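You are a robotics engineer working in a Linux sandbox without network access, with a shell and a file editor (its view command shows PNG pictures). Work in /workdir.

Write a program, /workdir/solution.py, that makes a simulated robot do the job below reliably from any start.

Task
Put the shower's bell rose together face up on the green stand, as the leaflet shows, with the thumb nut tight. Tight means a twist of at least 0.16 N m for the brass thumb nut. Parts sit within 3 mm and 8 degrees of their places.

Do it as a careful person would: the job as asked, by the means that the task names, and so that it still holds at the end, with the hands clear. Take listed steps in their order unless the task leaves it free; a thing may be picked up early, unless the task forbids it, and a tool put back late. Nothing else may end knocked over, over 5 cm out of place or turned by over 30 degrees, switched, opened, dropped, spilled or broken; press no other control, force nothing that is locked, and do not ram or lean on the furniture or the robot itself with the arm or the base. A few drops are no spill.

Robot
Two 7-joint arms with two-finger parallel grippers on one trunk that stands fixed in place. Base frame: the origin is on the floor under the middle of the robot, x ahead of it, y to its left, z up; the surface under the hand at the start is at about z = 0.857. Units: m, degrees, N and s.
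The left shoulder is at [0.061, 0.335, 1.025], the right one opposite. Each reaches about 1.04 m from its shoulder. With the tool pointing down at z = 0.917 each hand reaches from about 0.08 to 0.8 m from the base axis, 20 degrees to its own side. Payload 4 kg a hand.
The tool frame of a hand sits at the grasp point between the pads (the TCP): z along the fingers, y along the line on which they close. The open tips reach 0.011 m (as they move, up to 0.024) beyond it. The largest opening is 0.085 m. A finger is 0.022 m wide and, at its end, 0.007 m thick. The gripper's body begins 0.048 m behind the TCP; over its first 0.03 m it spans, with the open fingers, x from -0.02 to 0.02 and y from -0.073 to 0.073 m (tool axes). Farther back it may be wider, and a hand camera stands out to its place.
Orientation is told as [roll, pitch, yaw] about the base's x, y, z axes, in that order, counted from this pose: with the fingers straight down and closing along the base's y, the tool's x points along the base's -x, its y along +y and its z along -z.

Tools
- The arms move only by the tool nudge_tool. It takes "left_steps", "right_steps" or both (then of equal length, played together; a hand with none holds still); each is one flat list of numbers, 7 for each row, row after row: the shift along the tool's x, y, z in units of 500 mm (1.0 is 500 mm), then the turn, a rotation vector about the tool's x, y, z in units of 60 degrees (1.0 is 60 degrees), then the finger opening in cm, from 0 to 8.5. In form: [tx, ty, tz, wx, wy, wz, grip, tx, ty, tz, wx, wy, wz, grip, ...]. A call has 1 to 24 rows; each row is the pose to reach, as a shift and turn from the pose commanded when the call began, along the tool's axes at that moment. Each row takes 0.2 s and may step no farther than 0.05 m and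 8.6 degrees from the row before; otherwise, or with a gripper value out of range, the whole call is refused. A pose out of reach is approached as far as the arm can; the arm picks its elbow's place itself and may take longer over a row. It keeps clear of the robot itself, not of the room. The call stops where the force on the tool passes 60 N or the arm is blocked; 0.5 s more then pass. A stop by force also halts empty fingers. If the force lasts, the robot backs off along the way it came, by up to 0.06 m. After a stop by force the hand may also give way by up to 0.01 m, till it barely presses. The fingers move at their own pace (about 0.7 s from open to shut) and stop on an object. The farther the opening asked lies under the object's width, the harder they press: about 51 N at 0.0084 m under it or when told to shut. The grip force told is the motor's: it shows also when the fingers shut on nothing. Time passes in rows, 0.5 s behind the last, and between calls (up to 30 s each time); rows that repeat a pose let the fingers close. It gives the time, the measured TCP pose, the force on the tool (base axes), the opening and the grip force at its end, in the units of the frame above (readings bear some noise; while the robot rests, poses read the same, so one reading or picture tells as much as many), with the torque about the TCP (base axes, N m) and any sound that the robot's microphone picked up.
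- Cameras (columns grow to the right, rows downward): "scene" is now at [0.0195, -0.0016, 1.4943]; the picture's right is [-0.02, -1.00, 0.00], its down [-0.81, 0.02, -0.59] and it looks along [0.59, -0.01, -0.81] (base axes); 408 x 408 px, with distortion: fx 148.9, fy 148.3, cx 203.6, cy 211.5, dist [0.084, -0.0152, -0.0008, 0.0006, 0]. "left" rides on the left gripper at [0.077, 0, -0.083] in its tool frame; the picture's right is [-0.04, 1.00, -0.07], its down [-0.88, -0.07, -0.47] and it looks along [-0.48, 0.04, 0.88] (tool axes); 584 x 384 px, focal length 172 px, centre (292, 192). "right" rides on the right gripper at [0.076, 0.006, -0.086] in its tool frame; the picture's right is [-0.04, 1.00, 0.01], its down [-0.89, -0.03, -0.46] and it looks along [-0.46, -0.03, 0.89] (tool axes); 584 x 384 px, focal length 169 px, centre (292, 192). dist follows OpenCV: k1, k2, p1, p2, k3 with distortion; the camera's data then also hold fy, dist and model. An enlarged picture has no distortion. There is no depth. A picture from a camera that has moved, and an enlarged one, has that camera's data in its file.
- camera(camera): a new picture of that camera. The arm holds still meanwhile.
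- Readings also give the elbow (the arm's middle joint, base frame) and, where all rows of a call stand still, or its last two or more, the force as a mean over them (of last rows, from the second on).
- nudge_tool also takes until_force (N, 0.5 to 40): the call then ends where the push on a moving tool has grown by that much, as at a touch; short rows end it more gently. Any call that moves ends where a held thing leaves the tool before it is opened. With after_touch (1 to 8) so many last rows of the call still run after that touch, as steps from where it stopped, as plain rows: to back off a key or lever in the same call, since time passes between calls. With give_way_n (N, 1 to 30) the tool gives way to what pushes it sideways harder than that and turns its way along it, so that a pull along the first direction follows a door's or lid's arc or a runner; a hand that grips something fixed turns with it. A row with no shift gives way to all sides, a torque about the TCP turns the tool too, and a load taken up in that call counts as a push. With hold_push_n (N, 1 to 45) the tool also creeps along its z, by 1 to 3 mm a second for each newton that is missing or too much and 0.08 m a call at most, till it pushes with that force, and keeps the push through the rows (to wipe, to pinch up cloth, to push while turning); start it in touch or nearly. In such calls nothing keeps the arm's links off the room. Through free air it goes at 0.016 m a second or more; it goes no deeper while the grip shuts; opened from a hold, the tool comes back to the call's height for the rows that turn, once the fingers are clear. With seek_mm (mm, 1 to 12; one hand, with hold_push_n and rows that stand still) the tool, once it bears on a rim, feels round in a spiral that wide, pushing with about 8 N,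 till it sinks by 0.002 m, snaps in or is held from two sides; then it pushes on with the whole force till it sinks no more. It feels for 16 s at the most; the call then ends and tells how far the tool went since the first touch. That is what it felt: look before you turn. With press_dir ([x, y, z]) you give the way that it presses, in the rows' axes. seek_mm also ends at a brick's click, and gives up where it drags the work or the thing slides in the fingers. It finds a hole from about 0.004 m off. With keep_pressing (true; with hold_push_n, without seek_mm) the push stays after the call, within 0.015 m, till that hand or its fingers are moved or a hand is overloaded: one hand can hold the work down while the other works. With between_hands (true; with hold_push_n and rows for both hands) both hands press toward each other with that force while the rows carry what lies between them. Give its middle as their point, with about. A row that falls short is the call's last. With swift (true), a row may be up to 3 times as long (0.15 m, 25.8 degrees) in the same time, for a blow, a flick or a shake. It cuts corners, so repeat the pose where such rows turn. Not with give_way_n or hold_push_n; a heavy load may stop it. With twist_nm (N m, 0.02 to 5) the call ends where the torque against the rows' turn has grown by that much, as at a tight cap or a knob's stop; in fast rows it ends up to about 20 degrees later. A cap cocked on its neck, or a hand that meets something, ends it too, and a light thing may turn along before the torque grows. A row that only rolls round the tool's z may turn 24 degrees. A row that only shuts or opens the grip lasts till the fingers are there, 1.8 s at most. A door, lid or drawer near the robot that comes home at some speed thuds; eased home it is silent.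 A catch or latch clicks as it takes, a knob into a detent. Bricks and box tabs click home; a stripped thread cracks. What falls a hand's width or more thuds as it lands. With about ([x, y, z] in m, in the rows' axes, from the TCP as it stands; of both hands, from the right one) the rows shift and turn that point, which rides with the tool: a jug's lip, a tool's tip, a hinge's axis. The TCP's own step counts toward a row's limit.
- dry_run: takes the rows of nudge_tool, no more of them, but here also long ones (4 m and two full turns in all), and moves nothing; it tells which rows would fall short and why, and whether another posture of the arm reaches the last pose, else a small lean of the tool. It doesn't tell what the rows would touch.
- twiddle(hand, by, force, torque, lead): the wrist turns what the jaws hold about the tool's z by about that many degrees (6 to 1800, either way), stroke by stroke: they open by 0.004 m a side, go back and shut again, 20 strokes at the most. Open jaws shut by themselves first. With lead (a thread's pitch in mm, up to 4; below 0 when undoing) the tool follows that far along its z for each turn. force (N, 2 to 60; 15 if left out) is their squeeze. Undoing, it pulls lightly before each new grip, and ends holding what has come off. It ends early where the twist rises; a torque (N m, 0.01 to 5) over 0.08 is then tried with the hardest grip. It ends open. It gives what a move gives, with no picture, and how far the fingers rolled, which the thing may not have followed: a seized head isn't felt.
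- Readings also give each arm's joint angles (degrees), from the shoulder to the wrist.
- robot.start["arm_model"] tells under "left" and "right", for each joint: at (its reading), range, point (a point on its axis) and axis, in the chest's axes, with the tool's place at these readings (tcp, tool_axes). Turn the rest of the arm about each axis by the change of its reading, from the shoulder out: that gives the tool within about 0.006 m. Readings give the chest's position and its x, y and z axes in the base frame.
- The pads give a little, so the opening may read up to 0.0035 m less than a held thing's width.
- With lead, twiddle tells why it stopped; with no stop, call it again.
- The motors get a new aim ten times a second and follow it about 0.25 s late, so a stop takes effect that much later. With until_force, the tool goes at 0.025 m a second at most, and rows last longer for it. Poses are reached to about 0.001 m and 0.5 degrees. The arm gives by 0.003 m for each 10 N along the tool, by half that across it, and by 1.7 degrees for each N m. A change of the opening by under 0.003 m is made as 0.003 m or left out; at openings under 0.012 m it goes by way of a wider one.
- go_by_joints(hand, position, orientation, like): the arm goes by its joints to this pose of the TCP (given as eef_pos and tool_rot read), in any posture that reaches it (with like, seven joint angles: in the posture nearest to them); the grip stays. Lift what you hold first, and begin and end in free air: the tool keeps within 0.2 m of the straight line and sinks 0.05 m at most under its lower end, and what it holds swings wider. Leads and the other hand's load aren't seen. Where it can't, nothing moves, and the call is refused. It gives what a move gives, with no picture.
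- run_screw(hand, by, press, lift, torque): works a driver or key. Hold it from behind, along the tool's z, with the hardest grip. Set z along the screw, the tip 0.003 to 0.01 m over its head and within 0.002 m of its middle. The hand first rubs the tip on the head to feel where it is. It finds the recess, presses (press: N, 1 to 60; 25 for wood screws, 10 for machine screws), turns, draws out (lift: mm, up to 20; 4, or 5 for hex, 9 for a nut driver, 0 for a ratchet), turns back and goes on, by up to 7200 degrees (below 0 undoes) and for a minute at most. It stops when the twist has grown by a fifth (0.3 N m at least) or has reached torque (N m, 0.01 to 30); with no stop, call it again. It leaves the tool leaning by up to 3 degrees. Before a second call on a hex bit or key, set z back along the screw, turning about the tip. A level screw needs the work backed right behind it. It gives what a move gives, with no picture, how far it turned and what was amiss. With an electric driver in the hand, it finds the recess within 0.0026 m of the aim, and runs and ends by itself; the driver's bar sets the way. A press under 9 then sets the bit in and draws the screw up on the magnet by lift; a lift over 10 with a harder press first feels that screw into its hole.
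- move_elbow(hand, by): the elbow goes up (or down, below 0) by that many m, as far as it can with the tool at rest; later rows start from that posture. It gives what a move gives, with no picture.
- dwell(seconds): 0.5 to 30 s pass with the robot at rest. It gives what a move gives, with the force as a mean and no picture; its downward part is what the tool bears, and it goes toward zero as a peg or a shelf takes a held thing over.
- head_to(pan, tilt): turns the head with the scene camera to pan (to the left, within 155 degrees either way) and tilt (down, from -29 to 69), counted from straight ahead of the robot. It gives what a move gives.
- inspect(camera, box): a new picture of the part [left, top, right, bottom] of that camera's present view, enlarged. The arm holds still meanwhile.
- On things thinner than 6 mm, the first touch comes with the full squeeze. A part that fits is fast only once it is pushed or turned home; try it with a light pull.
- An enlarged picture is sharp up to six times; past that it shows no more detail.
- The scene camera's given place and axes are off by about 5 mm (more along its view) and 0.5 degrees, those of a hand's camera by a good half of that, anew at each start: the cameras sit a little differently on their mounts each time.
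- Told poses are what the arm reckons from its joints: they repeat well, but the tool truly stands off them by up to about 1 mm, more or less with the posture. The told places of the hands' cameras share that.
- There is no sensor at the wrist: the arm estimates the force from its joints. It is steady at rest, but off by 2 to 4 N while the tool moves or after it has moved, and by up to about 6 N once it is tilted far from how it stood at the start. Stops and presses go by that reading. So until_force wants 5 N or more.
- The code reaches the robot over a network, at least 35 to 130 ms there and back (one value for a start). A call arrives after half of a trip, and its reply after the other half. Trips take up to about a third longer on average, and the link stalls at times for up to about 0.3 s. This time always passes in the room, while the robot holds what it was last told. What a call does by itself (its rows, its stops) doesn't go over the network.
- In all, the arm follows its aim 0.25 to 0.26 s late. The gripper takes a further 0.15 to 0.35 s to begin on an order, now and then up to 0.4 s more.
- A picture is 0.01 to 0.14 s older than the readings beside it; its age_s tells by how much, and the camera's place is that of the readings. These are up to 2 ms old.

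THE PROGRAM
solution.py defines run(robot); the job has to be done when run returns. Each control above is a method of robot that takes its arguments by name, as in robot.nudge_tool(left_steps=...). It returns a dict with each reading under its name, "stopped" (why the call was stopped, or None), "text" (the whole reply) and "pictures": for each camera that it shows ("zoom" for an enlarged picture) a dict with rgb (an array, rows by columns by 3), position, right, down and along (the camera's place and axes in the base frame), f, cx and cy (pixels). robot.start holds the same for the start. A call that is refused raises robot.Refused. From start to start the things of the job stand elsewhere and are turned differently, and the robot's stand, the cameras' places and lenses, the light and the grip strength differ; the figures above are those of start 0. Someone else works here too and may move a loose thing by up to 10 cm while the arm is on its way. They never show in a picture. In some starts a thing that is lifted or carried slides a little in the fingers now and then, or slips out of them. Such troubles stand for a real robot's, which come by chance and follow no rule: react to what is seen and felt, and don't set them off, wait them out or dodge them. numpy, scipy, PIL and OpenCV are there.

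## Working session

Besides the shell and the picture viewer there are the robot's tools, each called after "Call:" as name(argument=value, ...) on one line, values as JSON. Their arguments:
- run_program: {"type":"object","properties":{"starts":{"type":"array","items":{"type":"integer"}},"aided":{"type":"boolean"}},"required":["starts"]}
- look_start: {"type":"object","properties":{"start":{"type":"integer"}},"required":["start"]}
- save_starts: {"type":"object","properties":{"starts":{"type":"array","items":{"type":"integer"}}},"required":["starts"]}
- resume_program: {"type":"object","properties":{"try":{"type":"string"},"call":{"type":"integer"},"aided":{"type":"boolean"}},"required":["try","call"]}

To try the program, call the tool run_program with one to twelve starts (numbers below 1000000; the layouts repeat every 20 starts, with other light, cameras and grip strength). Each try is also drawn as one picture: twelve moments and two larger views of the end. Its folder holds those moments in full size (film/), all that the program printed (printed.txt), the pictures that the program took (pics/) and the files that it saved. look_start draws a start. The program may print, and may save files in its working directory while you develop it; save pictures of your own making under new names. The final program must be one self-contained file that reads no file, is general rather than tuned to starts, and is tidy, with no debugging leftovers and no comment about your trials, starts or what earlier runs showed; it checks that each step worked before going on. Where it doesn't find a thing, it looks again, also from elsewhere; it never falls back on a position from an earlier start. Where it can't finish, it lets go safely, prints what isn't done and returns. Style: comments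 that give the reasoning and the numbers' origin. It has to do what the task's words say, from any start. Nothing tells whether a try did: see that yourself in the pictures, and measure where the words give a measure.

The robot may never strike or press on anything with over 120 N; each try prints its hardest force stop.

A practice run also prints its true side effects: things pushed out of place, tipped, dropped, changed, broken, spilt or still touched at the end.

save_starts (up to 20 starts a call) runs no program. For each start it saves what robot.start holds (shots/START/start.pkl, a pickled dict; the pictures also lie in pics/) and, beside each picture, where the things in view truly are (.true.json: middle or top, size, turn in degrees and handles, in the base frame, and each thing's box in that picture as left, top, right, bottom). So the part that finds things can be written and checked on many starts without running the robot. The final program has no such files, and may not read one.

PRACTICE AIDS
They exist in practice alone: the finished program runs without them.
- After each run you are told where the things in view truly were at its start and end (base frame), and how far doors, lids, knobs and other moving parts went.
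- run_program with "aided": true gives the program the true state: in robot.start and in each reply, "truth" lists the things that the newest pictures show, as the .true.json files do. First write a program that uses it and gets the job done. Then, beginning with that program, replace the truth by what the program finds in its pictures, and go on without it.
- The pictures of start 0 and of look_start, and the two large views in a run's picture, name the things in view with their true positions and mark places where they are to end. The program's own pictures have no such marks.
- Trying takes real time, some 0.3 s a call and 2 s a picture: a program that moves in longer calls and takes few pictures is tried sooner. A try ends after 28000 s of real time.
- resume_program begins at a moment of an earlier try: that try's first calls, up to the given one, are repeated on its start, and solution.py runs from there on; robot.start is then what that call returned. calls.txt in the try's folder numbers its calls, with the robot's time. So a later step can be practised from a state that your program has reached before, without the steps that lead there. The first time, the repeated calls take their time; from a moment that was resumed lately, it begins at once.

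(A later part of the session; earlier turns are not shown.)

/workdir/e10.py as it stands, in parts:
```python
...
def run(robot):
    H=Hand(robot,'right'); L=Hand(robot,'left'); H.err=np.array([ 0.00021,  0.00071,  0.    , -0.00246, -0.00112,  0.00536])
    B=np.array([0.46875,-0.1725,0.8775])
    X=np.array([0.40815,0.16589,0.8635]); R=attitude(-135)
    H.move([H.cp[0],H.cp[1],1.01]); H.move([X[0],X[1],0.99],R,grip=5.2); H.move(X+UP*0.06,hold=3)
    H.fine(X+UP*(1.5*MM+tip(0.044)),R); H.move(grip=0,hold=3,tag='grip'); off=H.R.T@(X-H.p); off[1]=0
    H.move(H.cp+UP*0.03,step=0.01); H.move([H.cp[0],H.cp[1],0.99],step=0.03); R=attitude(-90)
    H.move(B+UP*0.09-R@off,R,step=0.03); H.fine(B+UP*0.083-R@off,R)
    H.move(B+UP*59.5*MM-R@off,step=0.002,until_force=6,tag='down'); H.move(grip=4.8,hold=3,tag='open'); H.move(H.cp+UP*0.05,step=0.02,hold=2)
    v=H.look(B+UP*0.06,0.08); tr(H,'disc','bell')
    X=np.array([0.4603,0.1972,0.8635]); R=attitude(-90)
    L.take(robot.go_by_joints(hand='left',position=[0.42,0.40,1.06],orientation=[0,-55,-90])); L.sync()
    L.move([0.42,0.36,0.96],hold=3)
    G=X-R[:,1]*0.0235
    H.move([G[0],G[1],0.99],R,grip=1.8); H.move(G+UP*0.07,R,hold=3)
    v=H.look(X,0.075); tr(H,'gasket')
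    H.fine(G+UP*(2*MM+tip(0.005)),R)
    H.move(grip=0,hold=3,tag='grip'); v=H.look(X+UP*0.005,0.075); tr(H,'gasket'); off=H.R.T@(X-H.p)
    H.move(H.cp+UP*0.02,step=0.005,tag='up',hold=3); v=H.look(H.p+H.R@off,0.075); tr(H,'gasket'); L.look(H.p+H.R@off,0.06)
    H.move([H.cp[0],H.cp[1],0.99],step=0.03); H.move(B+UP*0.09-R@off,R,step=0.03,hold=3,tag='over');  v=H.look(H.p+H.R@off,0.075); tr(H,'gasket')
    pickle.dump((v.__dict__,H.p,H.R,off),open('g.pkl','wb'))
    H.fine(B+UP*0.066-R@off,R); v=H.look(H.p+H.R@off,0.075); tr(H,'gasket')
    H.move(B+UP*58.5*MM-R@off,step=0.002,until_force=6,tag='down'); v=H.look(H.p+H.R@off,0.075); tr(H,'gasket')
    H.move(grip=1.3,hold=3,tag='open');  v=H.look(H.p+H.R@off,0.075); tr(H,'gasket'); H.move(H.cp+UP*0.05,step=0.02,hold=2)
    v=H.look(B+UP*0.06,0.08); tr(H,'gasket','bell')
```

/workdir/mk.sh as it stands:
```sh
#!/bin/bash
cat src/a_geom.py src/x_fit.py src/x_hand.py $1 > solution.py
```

View /workdir/pics/m.png

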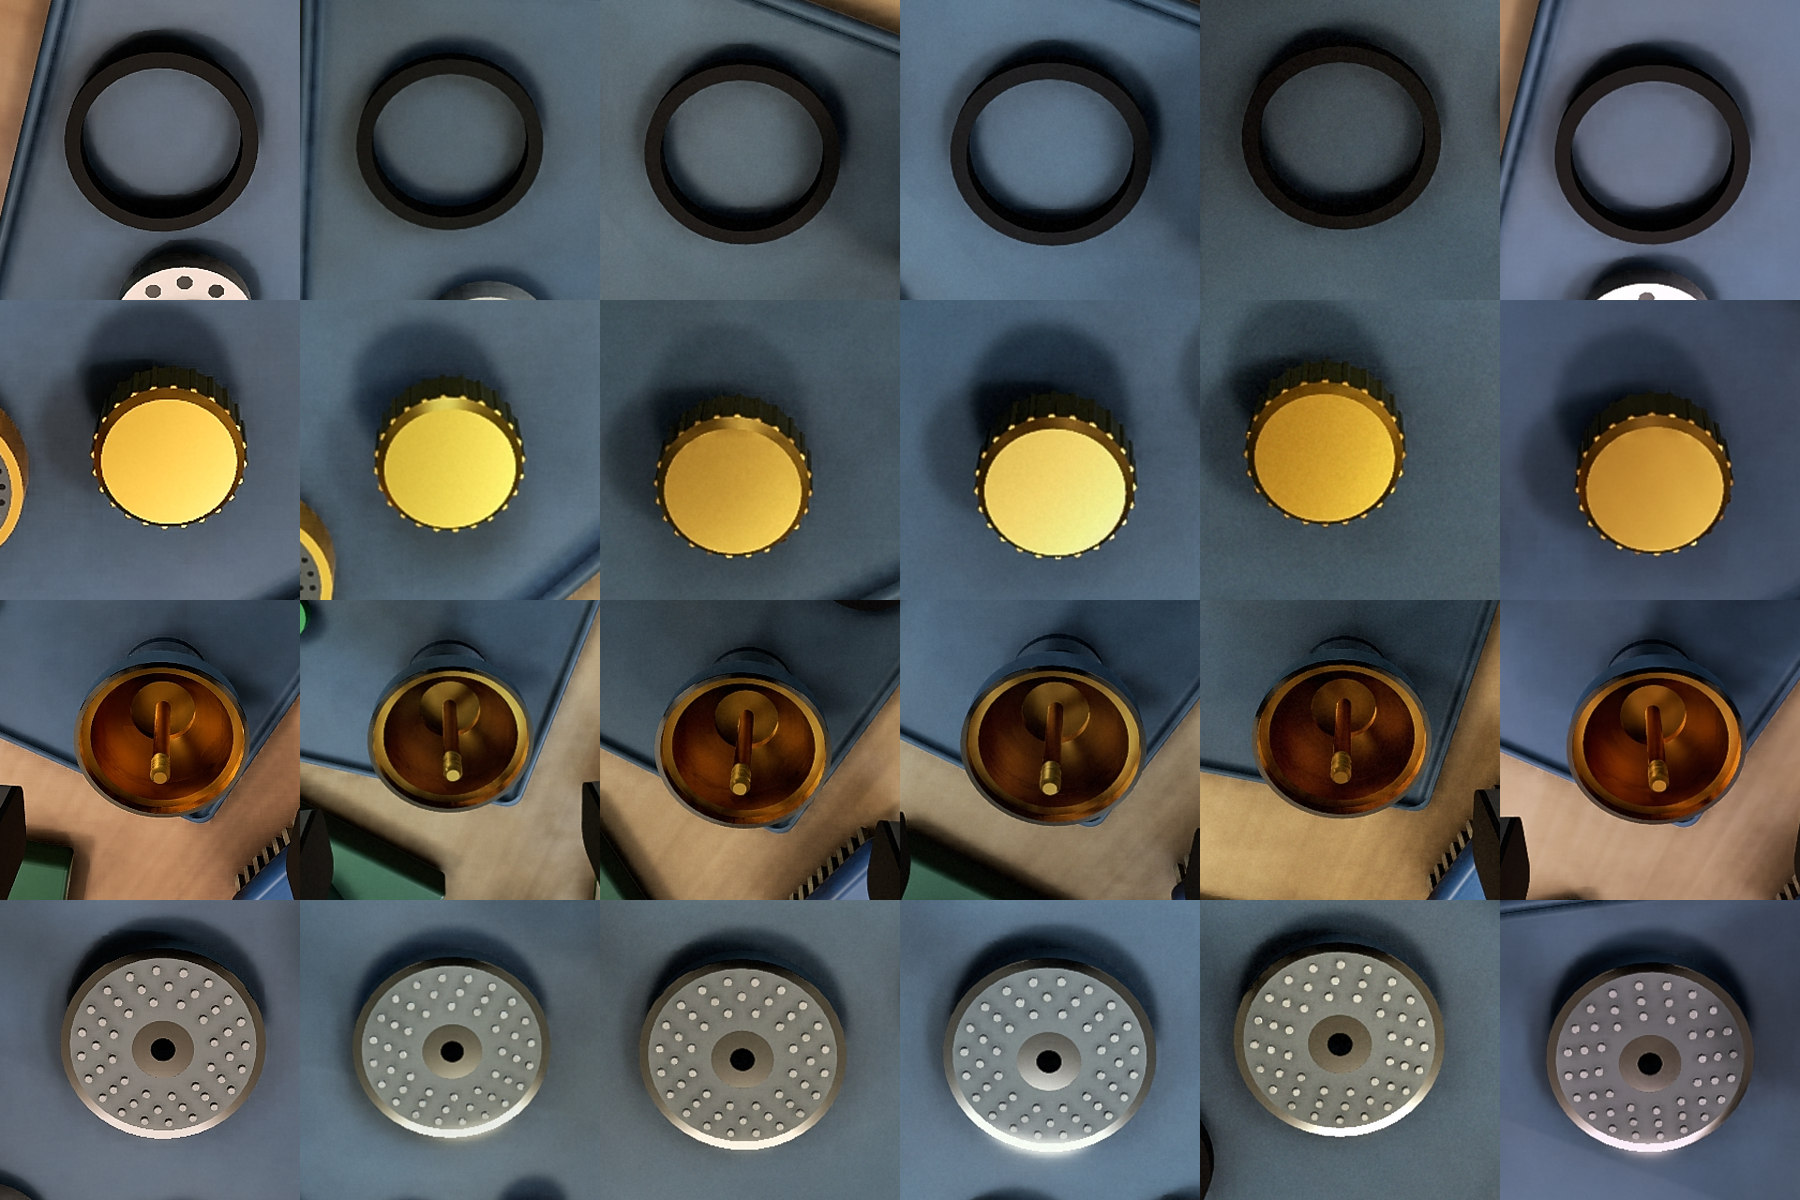

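```bash
cd /workdir && cp src/a_geom.py src/old_geom.py && sed -i 's#src/a_geom.py#src/old_geom.py#' mk.sh && cat > src/a_geom.py <<'EOF'
from collections import namedtuple

import cv2
import numpy as np
from scipy.ndimage import gaussian_filter1d
from scipy.optimize import least_squares
from scipy.spatial.transform import Rotation

MM = 0.001
UP = np.array([0.0, 0.0, 1.0])


class GiveUp(Exception):
    """The job cannot be finished; the text says why."""


# ---------------------------------------------------------------- geometry

def turn(vector):
    return Rotation.from_rotvec(vector).as_matrix()


def attitude(yaw):
    """The tool's axes (columns) with the fingers straight down."""
    return turn(UP * np.radians(yaw)) @ np.diag([-1.0, 1.0, -1.0])


def unit(v):
    return v / np.linalg.norm(v, axis=-1, keepdims=True)


def heading(degrees):
    a = np.radians(degrees)
    return np.stack([np.cos(a), np.sin(a), 0 * a], -1)


def swing(start, end):
    """The rotation vector of the shortest turn from one direction to another."""
    normal = np.cross(start, end)
    size = np.linalg.norm(normal)
    return normal * np.arctan2(size, start @ end) / max(size, 1e-9)


def apart(a, b):
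    """Distance in plan."""
    return float(np.hypot(*(a - b)[:2]))


def ramp(x, low, high):
    return np.clip((x - low) / (high - low), 0, 1)

EOF
cat > src/b_parts.py <<'EOF'

# ---------------------------------------------------------------- the things

# Colours are judged by ratios of the channels, which survive changes of exposure; the ramps are
# wide because the colour cast varies. Each gives 0 (not that colour) to 1.
def green(r, g, b):
    return ramp(g / np.maximum(r, b), 1.0, 1.25)


def yellow(r, g, b):
    return ramp(r / b, 1.15, 1.7)


def neutral(r, g, b):
    return 1 - ramp(np.maximum(r / b, b / r), 1.3, 1.8)


# Every thing is known by its circular edges. Sizes are in mm, measured in enlarged pictures;
# heights count from the thing's foot.
#   sign: +1 brighter outside the edge, -1 brighter inside, 0 either (polished metal)
#   side: +1 only the half nearer the camera is sharp, -1 only the farther half, 0 all of it
Ring = namedtuple("Ring", "radius height sign side", defaults=(0,))
Band = namedtuple("Band", "inner outer height colour")
#   width: across the outside; seat: height of the foot over the bell's foot when assembled
Thing = namedtuple("Thing", "name width height rings band seat", defaults=(0,))

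STAND = Thing("stand", 46.4, 0, [Ring(13, 0, 1), Ring(21, 0, -1)], Band(30, 42, -12, green))
BELL = Thing("bell", 58.8, 60, [Ring(29.4, 60, 0, -1), Ring(27.6, 60, 0), Ring(24.2, 56, 1)],
             Band(8, 22, 56, yellow))
LIMITER = Thing("flow limiter", 22, 10.2, [Ring(3.45, 10.2, 1), Ring(6.2, 10.2, -1), Ring(8.4, 10.2, 1)],
                Band(8.8, 10.4, 10.2, green), 28)
SCREEN = Thing("grit screen", 30, 9.4,
               [Ring(3.45, 9.4, 1), Ring(5.97, 9.4, -1), Ring(13.2, 9.4, 1), Ring(15, 9.4, -1)],
               Band(13.5, 14.7, 9.4, yellow), 38)
DISC = Thing("spreader disc", 44, 9, [Ring(3.45, 15.1, 1), Ring(22, 9, -1)], Band(9, 13, 9, neutral), 47)
GASKET = Thing("gasket", 53.8, 7, [Ring(22, 7, -1, 1), Ring(26.9, 7, 1, -1)], Band(23, 26, 7, neutral), 56)
PLATE = Thing("nozzle plate", 58.8, 9.3, [Ring(8.8, 9.3, 0), Ring(26.8, 9.3, 0)], Band(11, 25, 9.3, neutral), 63)
NUT = Thing("thumb nut", 24, 15.6, [Ring(10.56, 15.6, -1)], Band(0, 9, 15.6, yellow), 72)
STUD = Thing("stud", 6, 80, [Ring(2.05, 80, -1)], Band(0, 2, 80, yellow))
EOF
cat > src/c_vision.py <<'EOF'


# ---------------------------------------------------------------- seeing

# foot: middle of the underside; axis: the thing's own "up"; quality: share of its edges found
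Pose = namedtuple("Pose", "foot axis quality")


class View:
    """One picture and its camera. error: the camera's shift and turn on its mount, in tool axes."""

    def __init__(self, picture, tool_axes, error):
        self.rgb = picture["rgb"].astype(np.float32)
        self.f = picture["f"]
        self.centre = np.array([picture["cx"], picture["cy"]]) - 0.5     # arrays count pixel middles
        self.tool_axes = tool_axes
        self.told_pos = np.array(picture["position"], float)
        told = np.stack([picture["right"], picture["down"], picture["along"]], 1)
        self.told_axes = Rotation.from_matrix(told).as_matrix()
        self.correct(error)

    def correct(self, error):
        self.pos = self.told_pos + self.tool_axes @ error[:3]
        self.axes = turn(self.tool_axes @ error[3:]) @ self.told_axes

    def project(self, points):
        d = (points - self.pos) @ self.axes
        return d[..., :2] / np.maximum(d[..., 2:], 1e-3) * self.f + self.centre

    def grain(self, point):
        """The size of a pixel at that point."""
        return abs((point - self.pos) @ self.axes[:, 2]) / self.f

    def on_plane(self, pixels, point, normal=UP):
        rays = np.c_[(pixels - self.centre) / self.f, np.ones(len(pixels))] @ self.axes.T
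        return self.pos + rays * ((point - self.pos) @ normal / (rays @ normal))[:, None]

    def sample(self, pixels):
        pixels = pixels.astype(np.float32)
        return cv2.remap(self.rgb, pixels[..., 0], pixels[..., 1], cv2.INTER_LINEAR, borderMode=cv2.BORDER_REPLICATE)

    def inside(self, pixels):
        return ((pixels > 2) & (pixels < np.array(self.rgb.shape[1::-1]) - 3)).all(-1)

    def plan(self, centre, axis, cells, step):
        """The plane through centre as seen straight along axis, and where the picture covers it."""
        u, v = across(axis)
        g = np.arange(-cells, cells + 1) * step
        pixels = self.project(centre + g[:, None, None] * u + g[:, None] * v)
        return self.sample(pixels), self.inside(pixels)

    def edges(self, points, outward, along, reach, sign):
        """The strongest edge within reach of each expected edge point, to a fraction of a pixel."""
        at = self.project(points)
        tangent = unit(self.project(points + along * 1e-4) - at)
        normal = tangent[:, ::-1] * [1, -1]
        scale = ((self.project(points + outward * 1e-4) - at) * normal).sum(1) / 1e-4
        normal *= np.sign(scale)[:, None]
        span = max(1.5, reach * np.abs(scale).mean())
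        d = np.arange(-span - 3, span + 3.1, 0.25)
        lines = at[:, None] + normal[:, None] * d[:, None]
        profile = sum(self.sample(lines + k * tangent[:, None]) for k in (-1, 0, 1)) / 3
        slope = gaussian_filter1d(profile, 3, axis=1, order=1) * 4
        strength = np.linalg.norm(slope, axis=2) if sign == 0 else sign * slope.sum(2) / 3 ** 0.5
        best = np.where(np.abs(d) <= span, strength, -1).argmax(1).clip(1, len(d) - 2)
        before, peak, after = (strength[np.arange(len(at)), best + k] for k in (-1, 0, 1))
        shift = 0.5 * (before - after) / np.minimum(before - 2 * peak + after, -1e-6)
        found = (peak > 2.5) & (peak >= before) & (peak >= after) & self.inside(at)      # 2.5: the grain
        return at + normal * (d[best] + 0.25 * shift.clip(-1, 1))[:, None], found


def across(axis):
    u = unit(np.cross([0, 1, 0], axis))
    return u, np.cross(axis, u)


def search(view, thing, foot, radius, axis=UP):
    """The likeliest places of the thing's foot within radius, best first, as (score 0..1, place).

    The score is the share of its rings along which an edge runs the right way, whatever the
    contrast, times how well its band has the right colour.
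    """
    step = max(view.grain(foot + axis * thing.height * MM), (radius + thing.width * MM) / 500)
    reach = int(radius / step) + 1
    pad = int(max(thing.width / 2, thing.band.outer) * MM / step) + 4
    g = np.arange(-pad, pad + 1) * step
    r, angle = np.hypot(g[:, None], g), np.arctan2(g, g[:, None])
    u, v = across(axis)
    facing = np.cos(angle) * (unit(view.pos - foot) @ u) + np.sin(angle) * (unit(view.pos - foot) @ v)

    def mean(image, weight, factor=1):
        kernel = (weight * factor / weight.sum()).astype(np.float32)
        return cv2.filter2D(image.astype(np.float32), -1, kernel)[pad:-pad, pad:-pad]

    def plan(height):
        rgb, seen = view.plan(foot + axis * height * MM, axis, reach + pad, step)
        return rgb + 12, seen           # the offset keeps the grain of dark places from counting

    score = 0
    for ring in thing.rings:
        rgb, seen = plan(ring.height)
        shade = cv2.GaussianBlur(np.log(rgb), (0, 0), 0.8)
        du, dv = np.gradient(shade, axis=(0, 1))
        weight = np.exp(-0.5 * ((r - ring.radius * MM) / step) ** 2) * (ring.side * facing > -0.1)
        if ring.sign:
            du, dv = du.mean(2), dv.mean(2)
            size = (np.hypot(du, dv) + 0.03) * ring.sign
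            first, second, turns = du / size, dv / size, 1
        else:                           # doubled angles make an edge and its opposite alike
            size = (du * du + dv * dv).mean(2) + 0.03 ** 2
            first, second, turns = (du * du - dv * dv).mean(2) / size, 2 * (du * dv).mean(2) / size, 2
        score += mean(first * seen, weight, np.cos(turns * angle)) + mean(second * seen, weight, np.sin(turns * angle))
    rgb, seen = plan(thing.band.height)
    band = (r > thing.band.inner * MM - step / 2) & (r < thing.band.outer * MM + step / 2)
    score *= (0.3 + 0.7 * mean(thing.band.colour(*rgb.transpose(2, 0, 1)) * seen, band)) / len(thing.rings)

    g = np.arange(-reach, reach + 1) * step
    score[np.hypot(g[:, None], g) > radius] = 0
    places = []
    for _ in range(3):
        i, j = np.unravel_index(score.argmax(), score.shape)
        places.append((float(score[i, j]), foot + g[i] * u + g[j] * v))
        score[np.hypot(g[:, None] - g[i], g - g[j]) < thing.width * MM / 2] = 0
    return places


def fit(views, thing, foot, axis=UP, free="xyz"):
    """Fit the thing's rings to the pictures' edges; free names what may change (a, b: its tilt)."""
    x = np.r_[foot / MM, axis[:2] / axis[2] * 20]           # a tilt counts as mm at 20 mm radius
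    chosen = ["xyzab".index(letter) for letter in free]
    grain = max(view.grain(foot) for view in views) / MM

    def pose(values):
        y = x.copy()
        y[chosen] = values
        return y[:3] * MM, unit(np.r_[y[3:] / 20, 1])

    def misfit(values):
        foot, axis = pose(values)
        middles = [foot + axis * ring.height * MM for _, ring, _ in found]
        return np.concatenate([np.linalg.norm(view.on_plane(pixels, middle, axis) - middle, axis=1) / MM - ring.radius
                               for (view, ring, pixels), middle in zip(found, middles)])

    for reach in (0.9, 0.7, 0.4):       # under half the least spacing of two rings
        foot, axis = pose(x[chosen])
        outward = heading(np.arange(0, 360, 4.0))[:, :2] @ np.array(across(axis))
        found, sought = [], 0
        for view in views:
            for ring in thing.rings:
                points = foot + (axis * ring.height + outward * ring.radius) * MM
                sharp = ring.side * (unit(view.pos - points) * outward).sum(1) > -0.03
                if sharp.any():
                    out = outward[sharp]
                    pixels, ok = view.edges(points[sharp], out, np.cross(axis, out), reach * MM, ring.sign)
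                    found.append((view, ring, pixels[ok]))
                    sought += sharp.sum()
        if sum(len(pixels) for _, _, pixels in found) < 12:
            return Pose(foot, axis, 0.0)
        x[chosen] = least_squares(misfit, x[chosen], loss="cauchy", f_scale=reach / 4).x
    return Pose(*pose(x[chosen]), float((np.abs(misfit(x[chosen])) < max(0.2, 0.5 * grain)).sum() / sought))
EOF
cat > dv.py <<'EOF'
import pickle,glob,sys,cv2,time,numpy as np
for f in ('a_geom','b_parts','c_vision'): exec(open(f'src/{f}.py').read())
np.set_printoptions(precision=4,suppress=True,linewidth=160)
def V(d,err=np.zeros(6)): return View(d['pic'],d['R'],d.get('err',err))
def save(name,ims,cols,scale=1):
    h=max(i.shape[0] for i in ims); w=max(i.shape[1] for i in ims); rows=-(-len(ims)//cols)
    M=np.zeros((rows*h,cols*w,3),np.uint8)
    for k,i in enumerate(ims):
        i=np.clip(i,0,255).astype(np.uint8); i=i if i.ndim==3 else np.dstack([i]*3)
        M[k//cols*h:k//cols*h+i.shape[0],k%cols*w:k%cols*w+i.shape[1]]=i
    if scale!=1: M=cv2.resize(M,None,fx=scale,fy=scale,interpolation=cv2.INTER_AREA if scale<1 else cv2.INTER_LINEAR)
    cv2.imwrite(name,M[...,::-1])
def tr(T,n):
    t=next((t for t in T if t['name'].endswith(n)),None)
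    return None if t is None else np.r_[t['centre'][:2],t['foot_top_z'][0]]+(UP*0.032 if n=='stand' else 0)
ALL=[STAND,BELL,LIMITER,SCREEN,DISC,GASKET,PLATE,NUT]
EOF
cat > t1.py <<'EOF'
from dv import *
for s in range(20,30):
    D=pickle.load(open(f'runs/016_start{s}/D.pkl','rb')); v=V(D[0]); out=[]
    t=time.time()
    for T in ALL:
        X=tr(D[0]['truth'],T.name)
        c=search(v,T,np.array([0.38,-0.08,0.86+(0.032 if T is STAND else 0.006)]),0.45)
        k=[i for i,(sc,p) in enumerate(c) if apart(p,X)<0.015]
        o=max(sc for sc,p in c if apart(p,X)>=0.015)
        out.append('%s %s %.2f/%.2f'%(T.name.split()[-1][:4],k[0] if k else '-',c[k[0]][0] if k else 0,o))
    print(s,' | '.join(out),round(time.time()-t,1))
EOF
python3 t1.py
```

```text
20 stan 0 0.76/0.15 | bell 0 0.73/0.24 | limi 0 0.31/0.13 | scre 0 0.40/0.14 | disc 0 0.74/0.58 | gask 0 0.80/0.53 | plat 0 0.90/0.59 | nut - 0.00/0.47 2.3
21 stan 0 0.76/0.13 | bell 0 0.82/0.21 | limi 0 0.38/0.15 | scre 0 0.48/0.12 | disc 0 0.77/0.55 | gask 0 0.78/0.58 | plat 0 0.91/0.66 | nut - 0.00/0.43 2.9
22 stan 0 0.72/0.16 | bell 0 0.79/0.22 | limi 0 0.41/0.15 | scre 0 0.51/0.13 | disc 0 0.77/0.55 | gask 0 0.81/0.43 | plat 0 0.88/0.57 | nut - 0.00/0.46 2.6
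23 stan 0 0.60/0.14 | bell 0 0.75/0.22 | limi 0 0.21/0.12 | scre 0 0.43/0.13 | disc 0 0.75/0.61 | gask 0 0.61/0.47 | plat 0 0.90/0.62 | nut - 0.00/0.47 1.9
24 stan 0 0.79/0.18 | bell 0 0.68/0.24 | limi 0 0.37/0.14 | scre 0 0.50/0.17 | disc 0 0.75/0.54 | gask 0 0.80/0.48 | plat 0 0.88/0.62 | nut - 0.00/0.49 2.5
25 stan 0 0.55/0.14 | bell 0 0.91/0.27 | limi 0 0.26/0.13 | scre 0 0.42/0.12 | disc 1 0.69/0.70 | gask 0 0.66/0.32 | plat 0 0.90/0.58 | nut 0 0.74/0.53 1.9
26 stan 0 0.75/0.17 | bell 0 0.83/0.29 | limi 0 0.31/0.13 | scre 0 0.45/0.13 | disc 0 0.74/0.54 | gask 0 0.68/0.45 | plat 0 0.87/0.60 | nut 0 0.69/0.46 2.3
27 stan 0 0.59/0.13 | bell 0 0.87/0.27 | limi 0 0.39/0.12 | scre 0 0.49/0.11 | disc 0 0.53/0.49 | gask 0 0.80/0.55 | plat 0 0.88/0.63 | nut 0 0.67/0.50 2.5
28 stan 0 0.58/0.16 | bell 0 0.90/0.32 | limi 0 0.27/0.13 | scre 0 0.39/0.12 | disc 0 0.70/0.63 | gask 0 0.58/0.41 | plat 0 0.88/0.55 | nut 0 0.74/0.51 1.8
29 stan 0 0.82/0.17 | bell 0 0.80/0.32 | limi 0 0.32/0.14 | scre 0 0.49/0.14 | disc 0 0.77/0.61 | gask 0 0.76/0.50 | plat 0 0.92/0.60 | nut - 0.00/0.52 2.4
```

```bash
cd /workdir && cat > t2.py <<'EOF'
from dv import *
import json,kin
order=[LIMITER,SCREEN,DISC,GASKET,PLATE,NUT]
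for s in range(20):
    T={}
    for f in glob.glob(f'shots/{s}/pics/*.true.json'):
        for t in json.load(open(f))['things']: T[t['name']]=t
    T=list(T.values()); b=[t for t in T if 'board' in t['name']][0]; bc=np.array(b['centre']); bu=heading(b['yaw']); bv=np.cross(UP,bu)
    o=[]
    for k,P in enumerate(order):
        X=tr(T,P.name); obst=[(tr(T,Q.name),Q.width/2) for Q in order[k+1:]]+[(tr(T,'bell'),20)]
        best=[]
        for yaw in range(0,360,10):
            R=attitude(yaw); xs,ys=np.meshgrid([-11,0,11],np.linspace(P.width/2,P.width/2+4+13,5))
            if P is not GASKET: xs=np.r_[xs,xs]; ys=np.r_[ys,-ys]
            pts=X+(xs.reshape(-1,1)*R[:,0]+ys.reshape(-1,1)*R[:,1])*MM
            c=min(np.hypot(*(pts-c)[:,:2].T).min()/MM-r for c,r in obst)
            c=min(c,(145-abs((pts-bc)@bu)/MM).min()+6,(90-abs((pts-bc)@bv)/MM).min()+6); best.append(c)
        o.append('%4.0f(%2d)'%(max(best),(np.array(best)>3).sum()))
    print(s,*o, 'far',round(max(apart(tr(T,P.name),np.array([0.061,-0.335,0])) for P in order),3))
m=kin.st['arm_model']['right']
for r in (0.17,0.2,0.25,0.3,0.5,0.6,0.65,0.68,0.7,0.72):
    print(r,[ (z,*kin.ik(m,np.array([0.061+r*0.8,-0.335+r*0.6,z]),attitude(-90),[37,20,0,85,0,75,53])[[1,3,5]].round(0).astype(int).tolist()) for z in (0.88,1.0,1.08,1.17,1.22)])
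EOF
python3 t2.py 2>&1 | tail -32
```

```text
0   31(36)   17(20)   25(18)   44(27)   39(36)   30(36) far 0.665
Traceback (most recent call last):
  File "/workdir/t2.py", line 8, in <module>
    T=list(T.values()); b=[t for t in T if 'board' in t['name']][0]; bc=np.array(b['centre']); bu=heading(b['yaw']); bv=np.cross(UP,bu)
                          ~~~~~~~~~~~~~~~~~~~~~~~~~~~~~~~~~~~~~~^^^
IndexError: list index out of range
```

```bash
cd /workdir && sed -i "s/    T=list(T.values()); b=\[t for t in T if 'board' in t\['name'\]\]\[0\];/    T=list(T.values())\n    if not any('board' in t['name'] for t in T): continue\n    b=[t for t in T if 'board' in t['name']][0];/" t2.py && python3 t2.py 2>&1 | tail -32
```

```text
0   31(36)   17(20)   25(18)   44(27)   39(36)   30(36) far 0.665
2    8(12)    7( 4)   13(36)   43(30)   36(36)   25(36) far 0.599
3   18(20)   22(30)   27(36)   38(34)   36(36)   42(36) far 0.601
4   14(22)   13(12)   16(10)   41(36)   48(36)   42(36) far 0.636
5   22(36)   13(36)   14(20)   44(33)   41(36)   37(36) far 0.408
6   25(36)   11(22)   31(36)   40(36)   24(14)   39(36) far 0.517
10   15(36)    8(18)   11(16)   40(33)   41(36)   33(36) far 0.588
11   22(36)   27(36)   18(14)   41(36)   26(18)   34(36) far 0.618
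12   20(18)   22(36)   24(36)   45(29)   33(36)   27(36) far 0.598
13    6(28)    4( 2)   25(36)   54(36)   29(36)   22(36) far 0.611
14   16(14)   11( 6)   14(10)   43(36)   11(22)   49(36) far 0.615
15   24(36)   16(28)   14( 8)   45(30)   34(36)   42(36) far 0.557
16   29(36)   18(36)    5(14)   48(36)   32(18)   13(10) far 0.598
17   26(36)   24(36)   15(36)   54(36)   21(36)   41(36) far 0.578
18   14(10)   24(24)   16(36)   55(36)    7(18)   42(36) far 0.67
19   22(36)   17(20)   37(36)   41(29)   28(36)   38(36) far 0.603
0.17 [(0.88, -2, 147, 35), (1.0, -17, 129, 68), (1.08, -20, 116, 84), (1.17, -20, 99, 101), (1.22, -18, 89, 109)]
0.2 [(0.88, 2, 142, 35), (1.0, -12, 126, 66), (1.08, -16, 113, 83), (1.17, -16, 97, 99), (1.22, -14, 86, 108)]
0.25 [(0.88, 8, 135, 37), (1.0, -5, 120, 65), (1.08, -9, 108, 81), (1.17, -9, 92, 97), (1.22, -7, 81, 106)]
0.3 [(0.88, 14, 127, 39), (1.0, 2, 114, 64), (1.08, -2, 102, 80), (1.17, -2, 86, 96), (1.22, -1, 75, 105)]
0.5 [(0.88, 35, 90, 55), (1.0, 28, 78, 74), (1.08, 26, 67, 87), (1.17, 27, 48, 105), (1.22, 31, 31, 117)]
0.6 [(0.88, 47, 66, 67), (1.0, 43, 52, 85), (1.08, 43, 36, 101), (1.17, 70, -7, 150), (1.22, 81, -7, 167)]
0.65 [(0.88, 55, 50, 76), (1.0, 53, 32, 95), (1.08, 73, -7, 133), (1.17, 90, -7, 167), (1.22, 91, -7, 167)]
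0.68 [(0.88, 61, 37, 82), (1.0, 67, 2, 112), (1.08, 91, -7, 161), (1.17, 95, -7, 167), (1.22, 94, -7, 167)]
0.7 [(0.88, 66, 26, 88), (1.0, 85, -7, 135), (1.08, 99, -7, 167), (1.17, 98, -7, 167), (1.22, 97, -7, 167)]
0.72 [(0.88, 78, -2, 104), (1.0, 98, -7, 154), (1.08, 102, -7, 167), (1.17, 100, -7, 167), (1.22, 100, -7, 167)]
```

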